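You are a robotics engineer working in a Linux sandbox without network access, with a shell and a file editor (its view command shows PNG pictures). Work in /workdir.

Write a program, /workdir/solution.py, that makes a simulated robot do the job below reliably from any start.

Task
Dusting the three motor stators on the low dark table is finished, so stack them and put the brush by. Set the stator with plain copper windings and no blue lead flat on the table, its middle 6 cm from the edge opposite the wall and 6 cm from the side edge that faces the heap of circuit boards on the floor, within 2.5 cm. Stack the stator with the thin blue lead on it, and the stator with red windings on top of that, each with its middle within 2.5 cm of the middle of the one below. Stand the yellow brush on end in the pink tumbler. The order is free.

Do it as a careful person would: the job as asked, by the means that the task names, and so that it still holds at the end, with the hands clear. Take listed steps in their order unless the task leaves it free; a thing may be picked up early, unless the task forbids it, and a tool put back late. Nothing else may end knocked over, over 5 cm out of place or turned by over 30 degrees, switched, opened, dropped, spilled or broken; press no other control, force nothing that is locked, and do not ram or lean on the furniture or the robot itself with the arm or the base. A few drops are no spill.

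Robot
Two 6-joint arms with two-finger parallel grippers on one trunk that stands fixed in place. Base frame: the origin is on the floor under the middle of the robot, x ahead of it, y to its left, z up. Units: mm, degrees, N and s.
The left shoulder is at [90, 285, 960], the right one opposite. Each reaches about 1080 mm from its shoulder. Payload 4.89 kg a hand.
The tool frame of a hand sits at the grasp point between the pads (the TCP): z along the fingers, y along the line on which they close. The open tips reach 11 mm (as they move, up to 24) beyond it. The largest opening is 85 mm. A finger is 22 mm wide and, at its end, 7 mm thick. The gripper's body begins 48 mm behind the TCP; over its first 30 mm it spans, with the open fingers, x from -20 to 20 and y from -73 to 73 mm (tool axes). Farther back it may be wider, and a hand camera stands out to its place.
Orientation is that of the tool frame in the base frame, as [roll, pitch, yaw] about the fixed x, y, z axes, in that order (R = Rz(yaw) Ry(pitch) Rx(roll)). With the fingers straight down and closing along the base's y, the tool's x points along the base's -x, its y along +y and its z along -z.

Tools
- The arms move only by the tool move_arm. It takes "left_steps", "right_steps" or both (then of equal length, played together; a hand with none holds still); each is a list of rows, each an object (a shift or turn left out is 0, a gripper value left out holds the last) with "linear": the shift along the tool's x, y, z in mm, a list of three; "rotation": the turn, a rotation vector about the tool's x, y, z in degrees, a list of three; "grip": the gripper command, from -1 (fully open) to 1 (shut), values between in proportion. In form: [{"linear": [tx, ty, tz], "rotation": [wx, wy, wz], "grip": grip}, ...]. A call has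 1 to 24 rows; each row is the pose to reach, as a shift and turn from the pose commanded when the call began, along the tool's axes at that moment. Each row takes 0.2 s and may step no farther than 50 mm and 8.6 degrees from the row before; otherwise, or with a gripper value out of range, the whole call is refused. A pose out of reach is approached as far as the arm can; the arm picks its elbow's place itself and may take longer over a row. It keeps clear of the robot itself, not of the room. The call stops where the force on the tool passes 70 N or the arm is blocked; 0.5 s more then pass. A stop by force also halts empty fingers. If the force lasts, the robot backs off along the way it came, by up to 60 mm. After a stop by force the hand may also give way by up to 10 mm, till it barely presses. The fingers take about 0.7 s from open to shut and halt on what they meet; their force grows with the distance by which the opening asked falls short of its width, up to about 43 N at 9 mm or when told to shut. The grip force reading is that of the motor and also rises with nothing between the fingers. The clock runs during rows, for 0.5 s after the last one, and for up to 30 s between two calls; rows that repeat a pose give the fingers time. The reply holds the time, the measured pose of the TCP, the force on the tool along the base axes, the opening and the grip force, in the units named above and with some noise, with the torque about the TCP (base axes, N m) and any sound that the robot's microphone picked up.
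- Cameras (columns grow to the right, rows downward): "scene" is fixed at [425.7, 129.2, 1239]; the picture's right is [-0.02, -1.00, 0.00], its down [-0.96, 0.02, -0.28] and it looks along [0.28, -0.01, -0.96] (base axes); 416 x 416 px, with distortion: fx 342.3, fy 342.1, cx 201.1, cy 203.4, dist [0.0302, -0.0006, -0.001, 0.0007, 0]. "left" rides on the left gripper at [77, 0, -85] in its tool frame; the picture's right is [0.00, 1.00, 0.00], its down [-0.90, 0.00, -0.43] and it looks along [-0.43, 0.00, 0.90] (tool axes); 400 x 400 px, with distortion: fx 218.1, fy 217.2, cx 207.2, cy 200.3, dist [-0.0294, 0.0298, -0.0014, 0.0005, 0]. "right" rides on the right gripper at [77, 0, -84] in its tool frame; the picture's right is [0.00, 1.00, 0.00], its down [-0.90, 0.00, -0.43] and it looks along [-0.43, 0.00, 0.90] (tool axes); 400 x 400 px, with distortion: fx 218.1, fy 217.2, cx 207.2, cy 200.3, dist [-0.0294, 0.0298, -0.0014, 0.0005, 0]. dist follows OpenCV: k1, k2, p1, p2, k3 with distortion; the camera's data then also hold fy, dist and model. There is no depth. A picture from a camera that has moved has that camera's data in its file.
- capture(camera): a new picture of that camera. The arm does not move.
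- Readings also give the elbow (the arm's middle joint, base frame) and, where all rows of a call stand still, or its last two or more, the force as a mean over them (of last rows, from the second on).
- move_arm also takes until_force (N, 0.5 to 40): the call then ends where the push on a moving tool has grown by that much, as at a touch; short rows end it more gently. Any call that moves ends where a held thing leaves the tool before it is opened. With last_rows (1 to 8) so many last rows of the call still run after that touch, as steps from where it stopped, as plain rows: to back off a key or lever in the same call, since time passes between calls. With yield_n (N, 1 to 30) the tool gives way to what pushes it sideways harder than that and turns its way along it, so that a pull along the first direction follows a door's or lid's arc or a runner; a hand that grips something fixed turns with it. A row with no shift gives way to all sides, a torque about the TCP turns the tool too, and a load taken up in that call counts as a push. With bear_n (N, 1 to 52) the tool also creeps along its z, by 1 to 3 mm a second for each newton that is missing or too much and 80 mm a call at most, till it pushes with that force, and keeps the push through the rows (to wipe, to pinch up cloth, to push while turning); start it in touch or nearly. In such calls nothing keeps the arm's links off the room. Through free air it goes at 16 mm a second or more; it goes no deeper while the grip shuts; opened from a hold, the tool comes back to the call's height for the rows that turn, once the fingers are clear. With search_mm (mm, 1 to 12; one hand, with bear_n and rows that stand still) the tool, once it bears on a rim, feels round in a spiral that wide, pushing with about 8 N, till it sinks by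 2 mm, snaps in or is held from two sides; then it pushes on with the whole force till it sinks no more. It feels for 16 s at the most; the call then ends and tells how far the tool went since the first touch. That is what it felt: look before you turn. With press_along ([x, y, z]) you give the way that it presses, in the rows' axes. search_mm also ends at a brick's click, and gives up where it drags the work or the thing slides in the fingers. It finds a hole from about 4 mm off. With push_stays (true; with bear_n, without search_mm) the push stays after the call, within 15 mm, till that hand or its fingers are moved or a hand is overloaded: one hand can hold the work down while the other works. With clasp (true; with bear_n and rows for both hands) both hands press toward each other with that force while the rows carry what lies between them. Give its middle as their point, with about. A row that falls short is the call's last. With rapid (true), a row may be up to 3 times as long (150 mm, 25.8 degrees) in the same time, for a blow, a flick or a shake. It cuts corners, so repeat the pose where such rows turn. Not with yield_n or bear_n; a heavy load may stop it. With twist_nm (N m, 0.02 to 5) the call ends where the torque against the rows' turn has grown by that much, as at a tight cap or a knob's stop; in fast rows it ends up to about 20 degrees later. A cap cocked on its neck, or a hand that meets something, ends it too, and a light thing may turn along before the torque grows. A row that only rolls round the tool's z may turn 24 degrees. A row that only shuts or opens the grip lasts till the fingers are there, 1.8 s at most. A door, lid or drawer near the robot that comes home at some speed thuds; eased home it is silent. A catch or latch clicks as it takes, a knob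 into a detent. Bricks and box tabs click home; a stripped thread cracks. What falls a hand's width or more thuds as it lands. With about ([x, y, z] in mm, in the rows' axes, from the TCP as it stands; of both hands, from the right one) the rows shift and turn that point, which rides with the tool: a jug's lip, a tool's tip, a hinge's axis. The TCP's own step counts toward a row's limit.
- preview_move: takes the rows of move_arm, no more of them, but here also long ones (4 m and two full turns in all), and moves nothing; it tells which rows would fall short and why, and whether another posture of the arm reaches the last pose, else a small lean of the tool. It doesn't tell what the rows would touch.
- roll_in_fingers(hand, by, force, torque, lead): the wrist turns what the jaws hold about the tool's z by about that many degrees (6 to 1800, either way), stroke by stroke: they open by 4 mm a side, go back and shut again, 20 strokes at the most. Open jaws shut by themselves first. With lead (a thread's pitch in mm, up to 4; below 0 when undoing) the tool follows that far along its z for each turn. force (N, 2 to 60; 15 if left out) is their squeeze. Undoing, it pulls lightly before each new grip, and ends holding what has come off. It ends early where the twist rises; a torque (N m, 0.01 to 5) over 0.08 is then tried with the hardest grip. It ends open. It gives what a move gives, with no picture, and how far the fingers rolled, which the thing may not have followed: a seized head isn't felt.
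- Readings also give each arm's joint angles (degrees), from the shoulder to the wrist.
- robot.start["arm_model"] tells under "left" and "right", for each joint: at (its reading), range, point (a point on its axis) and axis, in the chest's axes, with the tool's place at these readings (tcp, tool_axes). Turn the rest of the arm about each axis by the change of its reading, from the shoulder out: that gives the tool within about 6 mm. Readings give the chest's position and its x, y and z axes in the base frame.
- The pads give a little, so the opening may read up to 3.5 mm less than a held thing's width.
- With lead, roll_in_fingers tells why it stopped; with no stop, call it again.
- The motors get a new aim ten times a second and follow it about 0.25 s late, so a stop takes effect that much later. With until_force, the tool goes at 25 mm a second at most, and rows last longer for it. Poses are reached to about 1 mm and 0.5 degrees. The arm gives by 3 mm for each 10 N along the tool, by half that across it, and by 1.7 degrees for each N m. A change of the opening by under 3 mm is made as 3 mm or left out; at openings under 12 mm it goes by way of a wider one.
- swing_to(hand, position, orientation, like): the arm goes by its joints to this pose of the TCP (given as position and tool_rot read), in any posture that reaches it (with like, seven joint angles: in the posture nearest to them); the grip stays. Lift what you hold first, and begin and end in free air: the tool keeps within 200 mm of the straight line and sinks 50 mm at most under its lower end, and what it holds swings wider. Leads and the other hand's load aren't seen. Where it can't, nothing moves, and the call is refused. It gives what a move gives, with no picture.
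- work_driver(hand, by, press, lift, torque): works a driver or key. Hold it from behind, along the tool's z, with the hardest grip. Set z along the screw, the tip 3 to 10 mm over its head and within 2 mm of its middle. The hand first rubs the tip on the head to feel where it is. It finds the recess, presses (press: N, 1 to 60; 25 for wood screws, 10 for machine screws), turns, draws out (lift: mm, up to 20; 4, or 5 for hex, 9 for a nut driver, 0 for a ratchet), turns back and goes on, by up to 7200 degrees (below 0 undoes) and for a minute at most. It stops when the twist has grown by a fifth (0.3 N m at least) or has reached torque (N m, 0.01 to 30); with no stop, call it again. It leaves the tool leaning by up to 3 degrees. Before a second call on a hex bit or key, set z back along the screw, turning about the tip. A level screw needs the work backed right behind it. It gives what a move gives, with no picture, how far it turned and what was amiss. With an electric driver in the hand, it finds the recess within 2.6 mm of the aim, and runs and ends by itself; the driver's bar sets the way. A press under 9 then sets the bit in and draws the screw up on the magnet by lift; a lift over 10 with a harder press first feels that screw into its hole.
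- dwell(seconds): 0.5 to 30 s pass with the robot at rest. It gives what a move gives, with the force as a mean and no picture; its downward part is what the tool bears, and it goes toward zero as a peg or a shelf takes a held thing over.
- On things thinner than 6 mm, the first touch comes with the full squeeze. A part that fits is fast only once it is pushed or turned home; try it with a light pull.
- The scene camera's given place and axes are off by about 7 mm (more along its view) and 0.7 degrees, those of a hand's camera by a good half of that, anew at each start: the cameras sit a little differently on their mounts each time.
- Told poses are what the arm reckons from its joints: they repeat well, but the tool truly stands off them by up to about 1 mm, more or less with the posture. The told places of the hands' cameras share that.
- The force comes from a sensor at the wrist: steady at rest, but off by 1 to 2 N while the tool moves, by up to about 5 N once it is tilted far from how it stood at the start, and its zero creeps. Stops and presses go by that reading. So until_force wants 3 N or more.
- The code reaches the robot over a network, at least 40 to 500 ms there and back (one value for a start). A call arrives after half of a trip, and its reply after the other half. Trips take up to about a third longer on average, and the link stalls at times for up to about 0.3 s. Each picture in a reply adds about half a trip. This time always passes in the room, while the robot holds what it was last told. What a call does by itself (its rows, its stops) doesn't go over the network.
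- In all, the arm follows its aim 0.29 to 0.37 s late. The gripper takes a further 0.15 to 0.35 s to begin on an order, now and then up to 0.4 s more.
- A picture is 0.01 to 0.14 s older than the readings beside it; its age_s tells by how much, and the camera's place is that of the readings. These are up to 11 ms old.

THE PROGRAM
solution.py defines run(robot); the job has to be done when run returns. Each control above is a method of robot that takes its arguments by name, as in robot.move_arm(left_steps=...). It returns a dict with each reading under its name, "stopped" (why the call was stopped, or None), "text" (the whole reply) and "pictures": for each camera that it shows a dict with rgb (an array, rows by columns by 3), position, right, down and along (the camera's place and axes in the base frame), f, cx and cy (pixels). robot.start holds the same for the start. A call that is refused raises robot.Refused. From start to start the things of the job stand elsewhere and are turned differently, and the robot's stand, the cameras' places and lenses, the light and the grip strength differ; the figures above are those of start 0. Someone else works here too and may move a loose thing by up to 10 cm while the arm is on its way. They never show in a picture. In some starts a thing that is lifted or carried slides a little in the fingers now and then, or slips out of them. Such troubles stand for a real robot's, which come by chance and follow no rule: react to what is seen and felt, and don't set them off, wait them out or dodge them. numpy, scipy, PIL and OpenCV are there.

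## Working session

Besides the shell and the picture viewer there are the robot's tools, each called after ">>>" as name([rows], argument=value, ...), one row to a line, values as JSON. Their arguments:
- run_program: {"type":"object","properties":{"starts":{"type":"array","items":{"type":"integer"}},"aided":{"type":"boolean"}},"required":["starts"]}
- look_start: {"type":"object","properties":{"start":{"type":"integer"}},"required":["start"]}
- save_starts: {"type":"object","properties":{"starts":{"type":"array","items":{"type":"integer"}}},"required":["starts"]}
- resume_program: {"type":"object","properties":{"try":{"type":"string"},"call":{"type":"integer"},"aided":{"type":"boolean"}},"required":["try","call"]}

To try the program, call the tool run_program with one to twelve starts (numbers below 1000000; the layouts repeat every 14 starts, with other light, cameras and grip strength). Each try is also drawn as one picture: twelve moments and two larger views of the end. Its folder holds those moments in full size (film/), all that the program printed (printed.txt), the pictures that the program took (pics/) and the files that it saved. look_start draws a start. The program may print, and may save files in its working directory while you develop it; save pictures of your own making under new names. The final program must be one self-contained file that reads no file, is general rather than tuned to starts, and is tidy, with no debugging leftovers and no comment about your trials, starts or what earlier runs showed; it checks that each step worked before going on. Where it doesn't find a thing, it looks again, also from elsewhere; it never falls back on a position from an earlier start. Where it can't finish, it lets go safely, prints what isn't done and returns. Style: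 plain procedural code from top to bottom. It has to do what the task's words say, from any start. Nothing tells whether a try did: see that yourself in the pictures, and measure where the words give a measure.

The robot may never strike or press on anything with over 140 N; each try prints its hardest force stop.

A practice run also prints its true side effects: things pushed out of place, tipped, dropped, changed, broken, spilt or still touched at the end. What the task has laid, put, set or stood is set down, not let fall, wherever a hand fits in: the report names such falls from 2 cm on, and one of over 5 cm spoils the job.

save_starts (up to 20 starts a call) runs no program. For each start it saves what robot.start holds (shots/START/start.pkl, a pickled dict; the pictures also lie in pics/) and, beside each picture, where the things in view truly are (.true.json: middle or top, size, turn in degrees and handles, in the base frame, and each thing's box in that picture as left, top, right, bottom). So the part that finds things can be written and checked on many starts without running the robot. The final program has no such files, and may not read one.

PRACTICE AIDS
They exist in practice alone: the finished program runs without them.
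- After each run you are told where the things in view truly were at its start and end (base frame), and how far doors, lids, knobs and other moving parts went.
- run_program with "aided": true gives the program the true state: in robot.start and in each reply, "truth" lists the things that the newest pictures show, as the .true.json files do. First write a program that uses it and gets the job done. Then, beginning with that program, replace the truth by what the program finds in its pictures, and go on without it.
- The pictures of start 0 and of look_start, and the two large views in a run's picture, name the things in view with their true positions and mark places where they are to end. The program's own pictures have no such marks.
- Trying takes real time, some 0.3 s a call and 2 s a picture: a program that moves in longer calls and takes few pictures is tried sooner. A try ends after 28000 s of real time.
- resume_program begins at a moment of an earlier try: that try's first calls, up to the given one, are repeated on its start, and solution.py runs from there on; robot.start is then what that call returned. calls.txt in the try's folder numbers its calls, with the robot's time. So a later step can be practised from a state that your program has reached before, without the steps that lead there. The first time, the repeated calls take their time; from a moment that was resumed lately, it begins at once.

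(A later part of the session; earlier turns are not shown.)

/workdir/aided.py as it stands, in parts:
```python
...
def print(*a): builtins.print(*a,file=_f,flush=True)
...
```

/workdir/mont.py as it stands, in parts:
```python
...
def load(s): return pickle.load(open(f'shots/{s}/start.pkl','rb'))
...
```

```bash
cd /workdir && ls -la && cat aided.py && cat lib_view.py
```

```text
total 72
drwxr-xr-x  7 agent agent 4096 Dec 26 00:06 .
drwxr-xr-x 22 root  root  4096 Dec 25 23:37 ..
-rw-r--r--  1 agent agent 7569 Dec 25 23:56 aided.py
-rw-r--r--  1 agent agent  863 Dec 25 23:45 dev.py
-rw-r--r--  1 agent agent 4129 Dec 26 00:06 lib_view.py
-rw-r--r--  1 agent agent 1301 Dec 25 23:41 mont.py
drwxr-xr-x  2 agent agent 4096 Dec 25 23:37 pics
drwxr-xr-x 24 agent agent 4096 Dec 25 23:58 runs
drwxr-xr-x 36 agent agent 4096 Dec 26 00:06 shots
-rw-r--r--  1 agent agent  677 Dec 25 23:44 show.py
-rw-r--r--  1 agent agent 7569 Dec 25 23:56 solution.py
drwxr-xr-x  3 agent agent 4096 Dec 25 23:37 start0
-rw-r--r--  1 agent agent  819 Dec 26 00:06 t_table.py
-rw-r--r--  1 agent agent  783 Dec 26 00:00 tr.py
drwxr-xr-x  2 agent agent 4096 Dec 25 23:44 v
import numpy as np, pickle
from scipy.spatial.transform import Rotation as Rot
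S={}
import builtins
_f=open('trace.txt','w')
def print(*a): builtins.print(*a,file=_f,flush=True)
LOG=[]
UP=np.array([0,0,1.])
SIDE={'left':1,'right':-1}
def rot(ax,deg): return Rot.from_euler(ax,deg,degrees=True).as_matrix()
def unit(v): return v/np.linalg.norm(v)
def heading(deg): return np.array([np.cos(np.radians(deg)),np.sin(np.radians(deg)),0])
def pose(h):
    r=S['r']; return np.array(r[h+'_position'],float), rot('xyz',r[h+'_tool_rot'])
def ori(yaw=0,lean=0,roll=0): return rot('z',yaw)@rot('y',-lean)@np.diag([-1.,1,-1])@rot('z',roll)
def posture(h,p,R):
    base=np.array([60,420*SIDE[h],960.]); z=R[:,2]
    w=p-242*z-base
    az=np.degrees(np.arctan2(w[1],w[0])+SIDE[h]*np.arcsin(134/np.hypot(*w[:2])))
    a=unit(np.cross(z,heading(az+90))); e=w-100*a
    out,dn=e@heading(az),-e[2]; s=np.hypot(out,dn)
    sh=90+np.degrees(np.arctan2(dn,out)-np.arccos(min(1,(425**2+s*s-392**2)/(850*s))))
    roll=np.degrees(np.arctan2(np.cross(a,-R[:,0])@z,-R[:,0]@a))
    return s,sh,roll
def slack(h,p,R):
    s,sh,roll=posture(h,p,R); return min(815-s,4*(112-sh),3*(172-abs(roll)))
def route(h,a,b,step=45,turn=8):
    (p0,R0),(p1,R1)=a,b
    ax=np.cross(R0[:,2],R1[:,2]); n=np.linalg.norm(ax)
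    swing=ax/max(n,1e-9)*np.arctan2(n,R0[:,2]@R1[:,2])
    M=(Rot.from_rotvec(swing).as_matrix()@R0).T@R1
    tw=np.degrees(np.arctan2(M[1,0],M[0,0]))
    tw+=360*round((posture(h,*b)[2]-posture(h,*a)[2]-tw)/360)
    n=int(max(1,np.ceil(np.linalg.norm(p1-p0)/step),np.ceil(np.hypot(tw,np.degrees(np.linalg.norm(swing)))/turn)))
    return [(p0+(p1-p0)*k/n,Rot.from_rotvec(swing*k/n).as_matrix()@R0@rot('z',tw*k/n)) for k in range(1,n+1)]
def as_rows(h,ps):
    p0,R0=pose(h); out=[]; last=np.zeros(3)
    for p,R in ps:
        w=np.degrees(Rot.from_matrix(R0.T@R).as_rotvec())
        if np.linalg.norm(w-last)>180: w=w-360*unit(w)
        last=w; out.append(dict(linear=(R0.T@(p-p0)).tolist(),rotation=w.tolist()))
    return out
def reachable(h,ways):
    ps=[];a=pose(h)
    for b in ways: ps+=route(h,a,b,1000,50); a=b
    t=S['robot'].preview_move(**{h+'_steps':as_rows(h,ps)})['text']
    if 'every row' not in t: print('   pv',t[:150])
    return 'every row is in reach' in t
def say(h,tag):
    r=S['r']; print(f"{r['t']:.1f} {tag} {h}",r[h+'_position'],r[h+'_tool_rot'],'F',r[h+'_contact_force'],'T',r[h+'_ft_torque'],'gap',r[h+'_finger_gap'],r[h+'_finger_force'],[l for l in r['text'].split('\n') if not l.startswith(('left_','right_','t:','chest','left joints','right joints'))])
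def go(h,p,R=None,step=45,turn=8,tag='',gap=None,**kw):
    if R is None: R=pose(h)[1]
    b=(np.array(p,float),R)
    while True:
        ps=route(h,pose(h),b,step,turn)+[b]
        rs=as_rows(h,ps[:20])
        if gap is not None:
            for o in rs:o['grip']=1-2*gap/85
        S['r']=S['robot'].move_arm(**{h+'_steps':rs},**kw)
        say(h,tag)
        if len(ps)<=21 or S['r']['stopped'] or 'out of reach' in S['r']['text']: return
def grip(h,gap):
    S['r']=S['robot'].move_arm(**{h+'_steps':[dict(grip=1-2*gap/85)]*2}); say(h,'grip')
def look(h,held=None):
    c=S['robot'].capture(camera=h); LOG.append((h,S['r'],c))
    for t in c['truth']:
        o=S['T'].get(t['name'])
        if t['name']==held:
            p,R=pose(h); print('   inhand',np.round(R.T@(t['centre']-p),1),t['yaw'],t['tilt'],t['foot_top_z'])
        elif o and 'capac' not in t['name'] and 'scrap' not in t['name'] and np.linalg.norm(np.subtract(o['centre'],t['centre']))>3: print('   MOVED',t['name'],o['centre'],o.get('yaw'),t['centre'],t.get('yaw'),t.get('tilt'))
        S['T'][t['name']]=t
def body(n):
    t=S['T'][n]; c=np.array(t['centre'])
    if 'blue' in n: c-=11*heading(t['yaw'])
    return c,t['yaw']
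def run(robot):
    S.update(robot=robot,r=robot.start,T={t['name']:t for t in robot.start['truth']})
    tb=np.array(S['T']['low table']['centre']); goal=tb[:2]-140
    park={'left':[560,500,650],'right':[560,-400,650]}
    try:
        for h in park: go(h,park[h],ori(),tag='park')
        B='yellow brush'
        c,yaw=body(B); cup=body('pink tumbler')[0]
        g=c-48*heading(yaw); cands=[]
        for h in SIDE:
            for beta in (30,35,40,45):
                R=ori(yaw,beta,180); az0=np.degrees(np.arctan2(cup[1]-420*SIDE[h],cup[0]-60))
                for az in (az0,az0-15*SIDE[h]):
                    R2=ori(az,90-beta-8)
                    sl=min(slack(h,g,R),slack(h,np.array([cup[0],cup[1],425]),R2),slack(h,np.array([cup[0],cup[1],550]),R2))
                    cands.append((min(sl,25)-0.3*abs(beta-38),h,beta,az))
        for sc,h,beta,az in sorted(cands,reverse=True):
            R=ori(yaw,beta,180); R2=ori(az,90-beta-8)
            if reachable(h,[(g+[0,0,100],R),(g-[0,0,8],R),(g+[100,0,150],R),(np.array([cup[0],cup[1],550]),R2),(np.array([cup[0],cup[1],425]),R2)]): break
        print('brush plan',sc,h,beta,az)
        for k in range(4):
            c,yaw=body(B); g=c-48*heading(yaw); R=ori(yaw,beta,180)
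            if k==0: go(h,g+[40,0,200],R,tag='over',gap=50); look(h)
            go(h,g+[0,0,70],R,tag='pre'); look(h)
            if np.linalg.norm(body(B)[0]-c)<3: break
        go(h,g-R[:,2]*7,R,step=20,tag='at'); look(h); grip(h,0); look(h,B)
        go(h,g+[0,0,70],step=20,tag='lift'); look(h,B)
        go(h,[tb[0]-120,tb[1]-50,400],tag='in'); look(h,B)
        go(h,[tb[0]-30,tb[1]-80,545],R2,tag='roll'); look(h,B)
        for k in range(4):
            c,_=body('pink tumbler')
            go(h,np.array([c[0],c[1],398+129+15])-R2[:,2]*7+14*heading(az),R2,tag='over cup'); look(h,B); look('scene')
            if np.linalg.norm(body('pink tumbler')[0]-c)<3: break
        p=pose(h)[0]-8*heading(az)
        go(h,p-[0,0,95],step=20,tag='in',until_force=4); look(h,B)
        go(h,p-[0,0,122],step=1.5,tag='in',until_force=3); look(h,B)
        grip(h,45); look(h,B)
        p=pose(h)[0]
        go(h,p-R2[:,2]*80,step=20,tag='back'); look(h); print(S['T'][B])
        go(h,park[h],ori(),tag='park',gap=85); look('scene')
        top=300; below=None
        for n,hg,H,w in (('copper stator',33,52,85),('stator with a blue lead',32,48,76),('red stator',32,38,72)):
            c,yaw=body(n)
            h='left' if c[1]>5 else 'right'
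            for k in range(6):
                c,yaw=body(n)
                if 'copper' in n: y=(yaw+45)%90-45
                else: y=(yaw+90)%180-90
                R=ori(y)
                if k==0: go(h,[c[0],c[1],520],R,tag='over '+n,gap=w); look(h)
                go(h,[c[0],c[1],440],R,tag='pre'); look(h)
                if np.linalg.norm(body(n)[0]-c)>3: continue
                go(h,[c[0],c[1],400],R,tag='pre'); look(h)
                if np.linalg.norm(body(n)[0]-c)>3: continue
                go(h,[c[0],c[1],300+H+20],R,tag='pre'); look(h)
                if np.linalg.norm(body(n)[0]-c)<3: break
            go(h,[c[0],c[1],300+hg],R,step=20,tag='at',until_force=8); look(h); grip(h,0); look(h,n)
            go(h,[c[0],c[1],top+hg+30],step=20,tag='lift'); look(h,n)
            t=goal if below is None else body(below)[0]
            go(h,[t[0],t[1],top+hg+18],step=30,tag='carry'); look(h,n)
            go(h,[t[0],t[1],top+hg-12],step=1.7,tag='down',until_force=5); look(h,n)
            grip(h,w); look(h,n)
            p=pose(h)[0]
            go(h,p+[0,0,110],step=20,tag='up'); look(h)
            go(h,park[h],ori(),tag='park'); look('scene')
            top=S['T'][n]['foot_top_z'][1]; below=n
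            print(S['T'][n])
    finally:
        pickle.dump(LOG,open('log.pkl','wb'))
import cv2
import numpy as np
from scipy.optimize import least_squares, minimize
from scipy.spatial.transform import Rotation

UP = np.array([0.0, 0.0, 1.0])
TABLE_SIDE = 400.0


def rot(axes, degrees):
    return Rotation.from_euler(axes, degrees, degrees=True).as_matrix()


def unit(v):
    return v / max(np.linalg.norm(v), 1e-9)


def heading(degrees):
    return np.array([np.cos(np.radians(degrees)), np.sin(np.radians(degrees)), 0.0])


def finger_tip(gap):
    return 11 + np.sqrt(57.5 ** 2 - (gap / 2 - 5.7) ** 2) - 44


def gripper_parts(gap):
    """The gripper as convex parts (lists of corners) in the tool frame."""
    half, tip = gap / 2, finger_tip(gap)
    parts = [[(x, y, z) for x, z in ((-20, -62), (20, -62), (-38, -80), (38, -80)) for y in (-42, 42)]]
    for s in (-1, 1):
        parts.append([(x, s * y, z) for x in (-11, 11)
                      for y, z in ((half, tip), (half + 8, tip), (half, tip - 38), (half + 15, tip - 38))])
        parts.append([(x, s * y, z) for x in (-20, 20)
                      for y, z in ((half - 6, tip - 38), (half + 30, tip - 46), (68, -85), (6, -75))])
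    return [np.array(part, float) for part in parts]


def project(pic, points):
    d = (np.asarray(points, float) - pic["at"]) @ pic["axes"]
    depth = np.maximum(d[..., 2], 1.0)
    x, y = np.clip(d[..., 0] / depth, -3, 3), np.clip(d[..., 1] / depth, -3, 3)
    k1, k2, p1, p2, k3 = pic["dist"]
    r2 = np.minimum(x * x + y * y, 3.0)
    g = 1 + r2 * (k1 + r2 * (k2 + r2 * k3))
    u = pic["f"] * (x * g + 2 * p1 * x * y + p2 * (r2 + 2 * x * x)) + pic["cx"]
    v = pic["fy"] * (y * g + p1 * (r2 + 2 * y * y) + 2 * p2 * x * y) + pic["cy"]
    return np.stack([u, v], -1).astype(np.float32)


def sample(image, pixels):
    return cv2.remap(image, pixels[..., 0], pixels[..., 1], cv2.INTER_LINEAR)


def plane_grid(centre, yaw, half, cell):
    steps = np.arange(-half, half + cell / 2, cell)
    return centre + steps[:, None, None] * heading(yaw) + steps[None, :, None] * heading(yaw + 90)


def prepare(raw, tool=None):
    pic = dict(raw, at=np.array(raw["position"], float), axes=np.array([raw["right"], raw["down"], raw["along"]], float).T)
    pic["log"] = np.log(raw["rgb"].astype(np.float32) + 8)
    seen = np.ones(raw["rgb"].shape[:2], np.uint8)
    if tool:
        p, R, gap = tool
        for part in gripper_parts(gap):
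            cv2.fillConvexPoly(seen, cv2.convexHull(project(pic, p + part @ R.T).astype(np.int32)), 0)
    pic["seen"] = cv2.erode(seen, np.ones((7, 7), np.uint8)).astype(np.float32)
    return pic


def fit_table(pics, centre, yaws, span, cell):
    """The square of the table's size with the clearest edges on all four sides."""
    side, best = int(round(TABLE_SIDE / cell)), (-np.inf,)
    for yaw in yaws:
        grid = plane_grid(centre, yaw, TABLE_SIDE / 2 + span, cell)
        across, along, dark, count = 0, 0, 0, 0.3
        for pic in pics:
            pixels = project(pic, grid)
            seen = cv2.erode(sample(pic["seen"], pixels), np.ones((7, 7), np.uint8))
            image = sample(pic["log"], pixels)
            light = image.mean(2, keepdims=True)
            image = cv2.GaussianBlur(cv2.medianBlur(light + 3 * (image - light), 5), (0, 0), 1.0)
            gx, gy = (np.linalg.norm(np.gradient(image, axis=a), axis=2) for a in (0, 1))
            across = across + seen * np.tanh(np.maximum(gx - 2 * gy, 0) * 6)
            along = along + seen * np.tanh(np.maximum(gy - 2 * gx, 0) * 6)
            dark = dark + seen * (light[..., 0] < np.log(125))
            count = count + seen
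        across = np.sqrt(cv2.blur(across / count, (side, 1))[:, side // 2:-side // 2] + 1e-4)
        along = np.sqrt(cv2.blur(along / count, (1, side))[side // 2:-side // 2] + 1e-4)
        dark = cv2.blur(dark / count, (side, side))[side // 2:-side // 2, side // 2:-side // 2]
        score = (across[side:] + across[:-side] + along[:, side:] + along[:, :-side]) / 4 + 0.5 * dark
        i, j = np.unravel_index(score.argmax(), score.shape)
        best = max(best, (score[i, j], yaw, grid[i + side // 2, j + side // 2]), key=lambda b: b[0])
    return best
```

```bash
cd /workdir && cat show.py dev.py tr.py t_table.py; ls runs; cat shots/0/pics/*scene*.true.json 2>/dev/null | head -c 4000; nproc; python3 -c "import cv2,scipy,numpy;print(cv2.__version__,scipy.__version__,numpy.__version__)"
```

```text
import sys,glob,cv2,numpy as np,os
def sheet(files,out,cols=3,size=600):
    ims=[]
    for f in files:
        im=cv2.resize(cv2.imread(f),(size,size),interpolation=cv2.INTER_CUBIC); cv2.putText(im,os.path.basename(f)[:-4],(5,size-8),0,0.6,(0,255,255),2); ims.append(im)
    while len(ims)%cols: ims.append(np.zeros_like(ims[0]))
    cv2.imwrite(out,np.vstack([np.hstack(ims[i:i+cols]) for i in range(0,len(ims),cols)]))
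if __name__=='__main__':
    fs=sorted(glob.glob(sys.argv[1]+'/pics/*.png'))
    a,b=int(sys.argv[2]),int(sys.argv[3])
    sheet(fs[a:b],'v/s.png',int(sys.argv[4]) if len(sys.argv)>4 else 3,int(sys.argv[5]) if len(sys.argv)>5 else 600)
    print(len(fs))
import numpy as np, cv2, pickle, json
def project(p,P):
    d=np.asarray(P,float)-p['position']
    z=d@p['along']; x=d@p['right']/z; y=d@p['down']/z
    k1,k2,p1,p2,k3=p['dist']; r2=x*x+y*y; g=1+r2*(k1+r2*(k2+r2*k3))
    return np.stack([p['f']*(x*g+2*p1*x*y+p2*(r2+2*x*x))+p['cx'], p['fy']*(y*g+p1*(r2+2*y*y)+2*p2*x*y)+p['cy']],-1)
def rect(p,c,z,half,res):
    g=np.arange(-half,half+1e-6,res); X,Y=np.meshgrid(c[0]+g,c[1]+g,indexing='ij')
    uv=project(p,np.stack([X,Y,np.full_like(X,z)],-1)).astype(np.float32)
    return cv2.remap(p['rgb'],uv[...,0],uv[...,1],cv2.INTER_CUBIC)
def grid(im,half,res):
    im=im.copy()
    for k in range(-int(half)//10*10,int(half)+1,10):
        i=int((k+half)/res)
        for j in range(-int(half)//10*10,int(half)+1,10):
            cv2.circle(im,(int((j+half)/res),i),2 if (j or k) else 4,(0,255,255),-1)
    return im
import sys,re
for d in sys.argv[1:]:
    L=open(d+'/trace.txt').read().split('\n'); print('==',d)
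    prev=None; last=''
    for i,l in enumerate(L):
        if l[:1].isdigit(): last=l
        short=lambda l: re.sub(r"\] \[.*?\] F"," F",re.sub(r"T \[.*?\] ","",l))[:230]
        if 'MOVED' in l and 'brush' not in l: print(short(last)); print(l)
        if 'inhand' in l:
            v=[float(x) for x in re.search(r'\[(.*?)\]',l).group(1).split()]
            if prev and max(abs(a-b) for a,b in zip(v,prev))>3.5 and ' grip ' not in last and prevd<100: print(short(last)); print('  ',prev,'->',l)
            prev=v; prevd=max(map(abs,v))
        if l[:1].isdigit() and ("['" in l or '["' in l) and 'changed by as much' not in l: print('  !',short(l)[:100],l[l.rfind('[') :][:200])
from lib_view import *
import pickle,json,time
for s in range(34):
    st=pickle.load(open(f'shots/{s}/start.pkl','rb'))
    tb=[t for t in json.load(open(f'shots/{s}/pics/000_scene.true.json'))['things'] if t['name']=='low table'][0]['centre']
    pics=[prepare(st['pictures']['scene'])]+[prepare(st['pictures'][h],(np.array(st[h+'_position']),rot('xyz',st[h+'_tool_rot']),st[h+'_finger_gap'])) for h in('left','right')]
    t=time.time(); out=[]
    for P in (pics,pics[:1]):
        sc,yaw,c=fit_table(P,np.array([700,0,300.]),range(-20,21,4),400,5)
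        out.append((round(float(sc),2),yaw,(c-tb)[:2].round().tolist()))
    print(s,out,round(time.time()-t,1))
    if s==4: cv2.imwrite('v/s.png',np.hstack([(p['rgb']*(0.5+0.5*p['seen'][...,None])+60*(1-p['seen'][...,None])*[1,0,0])[:,:,::-1] for p in pics[1:]]))
002_start0
003_start0
004_start0
005_start0
006_start1
006_start2
006_start3
006_start4
006_start5
006_start6
007_start10
007_start11
007_start12
007_start14
007_start15
007_start16
007_start17
007_start18
007_start19
007_start20
007_start8
007_start9
{"time_s": 0.0, "things": [{"name": "copper stator", "centre": [639.0, 125.0, 326.0], "size": [67.0, 63.0, 52.0], "yaw": -107.0, "tilt": 0, "foot_top_z": [300.0, 351.0], "box": [184, 210, 211, 239]}, {"name": "low table", "centre": [732.0, 190.0, 150.0], "size": [400.0, 400.0, 300.0], "yaw": -90.0, "tilt": 0, "foot_top_z": [0.0, 300.0], "box": [100, 132, 247, 275]}, {"name": "stator with a blue lead", "centre": [723.0, 21.0, 324.0], "size": [81.0, 57.0, 48.0], "yaw": -156.0, "tilt": 0, "foot_top_z": [300.0, 348.0], "box": [218, 178, 244, 207]}, {"name": "red stator", "centre": [725.0, 271.0, 319.0], "size": [56.0, 56.0, 38.0], "yaw": -128.0, "tilt": 0, "foot_top_z": [300.0, 338.0], "box": [131, 182, 158, 209]}, {"name": "yellow brush", "centre": [544.0, 183.0, 305.0], "size": [161.0, 31.0, 10.0], "yaw": 12.0, "tilt": 1, "foot_top_z": [299.0, 311.0], "box": [165, 230, 184, 290]}, {"name": "pink tumbler", "centre": [838.0, 34.0, 349.0], "size": [66.0, 64.0, 98.0], "yaw": 87.0, "tilt": 0, "foot_top_z": [300.0, 398.0], "box": [218, 135, 242, 169]}, {"name": "small red screwdriver", "centre": [724.0, 358.0, 306.0], "size": [60.0, 13.0, 11.0], "yaw": 8.0, "tilt": 0, "foot_top_z": [300.0, 311.0], "box": [113, 188, 118, 208]}, {"name": "plastic lever", "centre": [668.0,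 338.0, 303.0], "size": [40.0, 12.0, 7.0], "yaw": 7.0, "tilt": 0, "foot_top_z": [300.0, 307.0], "box": [118, 210, 123, 224]}, {"name": "yellow screwdriver", "centre": [788.0, 278.0, 309.0], "size": [183.0, 25.0, 25.0], "yaw": -45.0, "tilt": 4, "foot_top_z": [290.0, 328.0], "box": [118, 155, 168, 199]}, {"name": "brown screwdriver", "centre": [716.0, 211.0, 313.0], "size": [264.0, 28.0, 26.0], "yaw": -32.0, "tilt": 0, "foot_top_z": [299.0, 326.0], "box": [137, 162, 192, 240]}, {"name": "remote control", "centre": [814.0, 290.0, 311.0], "size": [165.0, 38.0, 22.0], "yaw": -49.0, "tilt": 0, "foot_top_z": [300.0, 321.0], "box": [114, 148, 164, 189]}, {"name": "adapter cord", "centre": [928.0, -16.0, 391.0], "corners": [[924.0, 101.0, 828.0], [924.0, 101.0, 828.0], [886.0, -247.0, 13.0], [912.0, -228.0, 26.0]], "top_z": 850.0, "box": [209, -15, 295, 179]}, {"name": "small dark blue capacitor", "centre": [648.0, 227.0, 305.0], "size": [11.0, 6.0, 6.0], "yaw": -20.0, "tilt": 29, "foot_top_z": [300.0, 310.0]}, {"name": "pale blue box capacitor", "centre": [633.0, 231.0, 302.0], "size": [17.0, 9.0, 5.0], "yaw": -38.0, "tilt": 0, "foot_top_z": [300.0, 305.0], "box": [156, 225, 162, 231]}, {"name": "white capacitor", "centre": [608.0, 232.0, 303.0], "size": [13.0, 12.0, 6.0], "yaw": -82.0, "tilt": 0, "foot_top_z": [300.0, 306.0], "box": [156, 235, 161, 241]}, {"name": "ceramic resistor", "centre": [657.0, 218.0, 302.0], "size": [21.0, 5.0, 4.0], "yaw": 2.0, "tilt": 0, "foot_top_z": [300.0, 304.0]}]}2
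4.12.0 1.16.1 2.3.5
```

View /workdir/v/s.png

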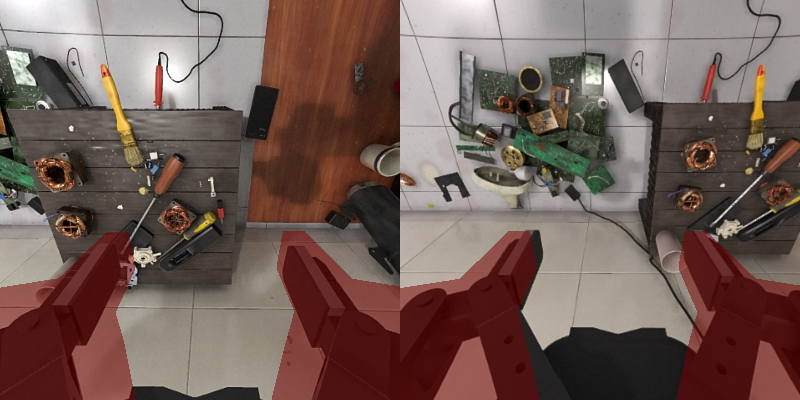

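```bash
cd /workdir && python3 - <<'E'
import json
for s in range(14):
    th={}
    import glob
    for f in glob.glob(f'shots/{s}/pics/*.true.json'):
        for t in json.load(open(f))['things']: th[t['name']]=t
    c=th['low table']['centre']
    o=[s,c[:2]]
    for n in ('copper stator','stator with a blue lead','red stator','pink tumbler','yellow brush'):
        t=th.get(n)
        o.append(None if not t else (int(t['centre'][0]-c[0]),int(t['centre'][1]-c[1]),int(t['yaw'])))
    print(o)
E
```

```text
[0, [732.0, 190.0], (-93, -65, -107), (-9, -169, -156), (-7, 81, -128), (106, -156, 87), (-188, -7, 12)]
[1, [732.0, 140.0], (-100, -124, 124), (5, -139, -98), (-7, 81, -128), (136, -170, -10), (-188, -7, 12)]
[2, [732.0, 140.0], (-87, -147, -56), (5, -139, -98), (-7, 81, -128), (138, -160, -90), (-188, -7, 12)]
[3, [732.0, 90.0], (-113, -160, 93), (28, -156, -2), (-7, 81, -128), (138, -160, -90), (-188, -7, 12)]
[4, [732.0, 140.0], (-99, -123, 105), (5, -139, -98), (-7, 81, -128), (138, -160, -90), (-188, -7, 12)]
[5, [682.0, 140.0], (-115, -157, 151), (5, -139, -98), (-7, 81, -128), (138, -160, -90), (-188, -7, 12)]
[6, [732.0, 140.0], (-111, -164, -171), (5, -139, -98), (-7, 81, -128), (157, -160, 69), (-188, -7, 12)]
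[7, [682.0, 140.0], (-112, -111, -171), (5, -139, -98), (-7, 81, -128), (94, -166, -163), (-188, -7, 12)]
[8, [732.0, 190.0], (-89, -165, -106), (5, -139, -98), (-7, 81, -128), (138, -160, -90), (-188, -7, 12)]
[9, [682.0, 190.0], (-144, -171, -78), (5, -139, -98), (-7, 81, -128), (138, -160, -90), (-188, -7, 12)]
[10, [732.0, 140.0], (-98, -136, 5), (5, -139, -98), (-7, 81, -128), (138, -160, -90), (-188, -7, 12)]
[11, [732.0, 140.0], (-97, -150, 140), (5, -139, -98), (-7, 81, -128), (120, -160, 170), (-188, -7, 12)]
[12, [681.0, 140.0], (-92, -65, -107), (6, -139, -98), (-6, 81, -128), (134, -150, -89), (-187, -7, 12)]
[13, [732.0, 140.0], (-93, -65, -107), (-88, -167, -149), (-7, 81, -128), (138, -160, -90), (-188, -7, 12)]
```

```bash
cd /workdir && python3 show.py runs/006_start4 0 24 6 330; cp v/s.png v/s1.png; python3 show.py runs/006_start4 24 54 6 330
```

```text
49
49
```

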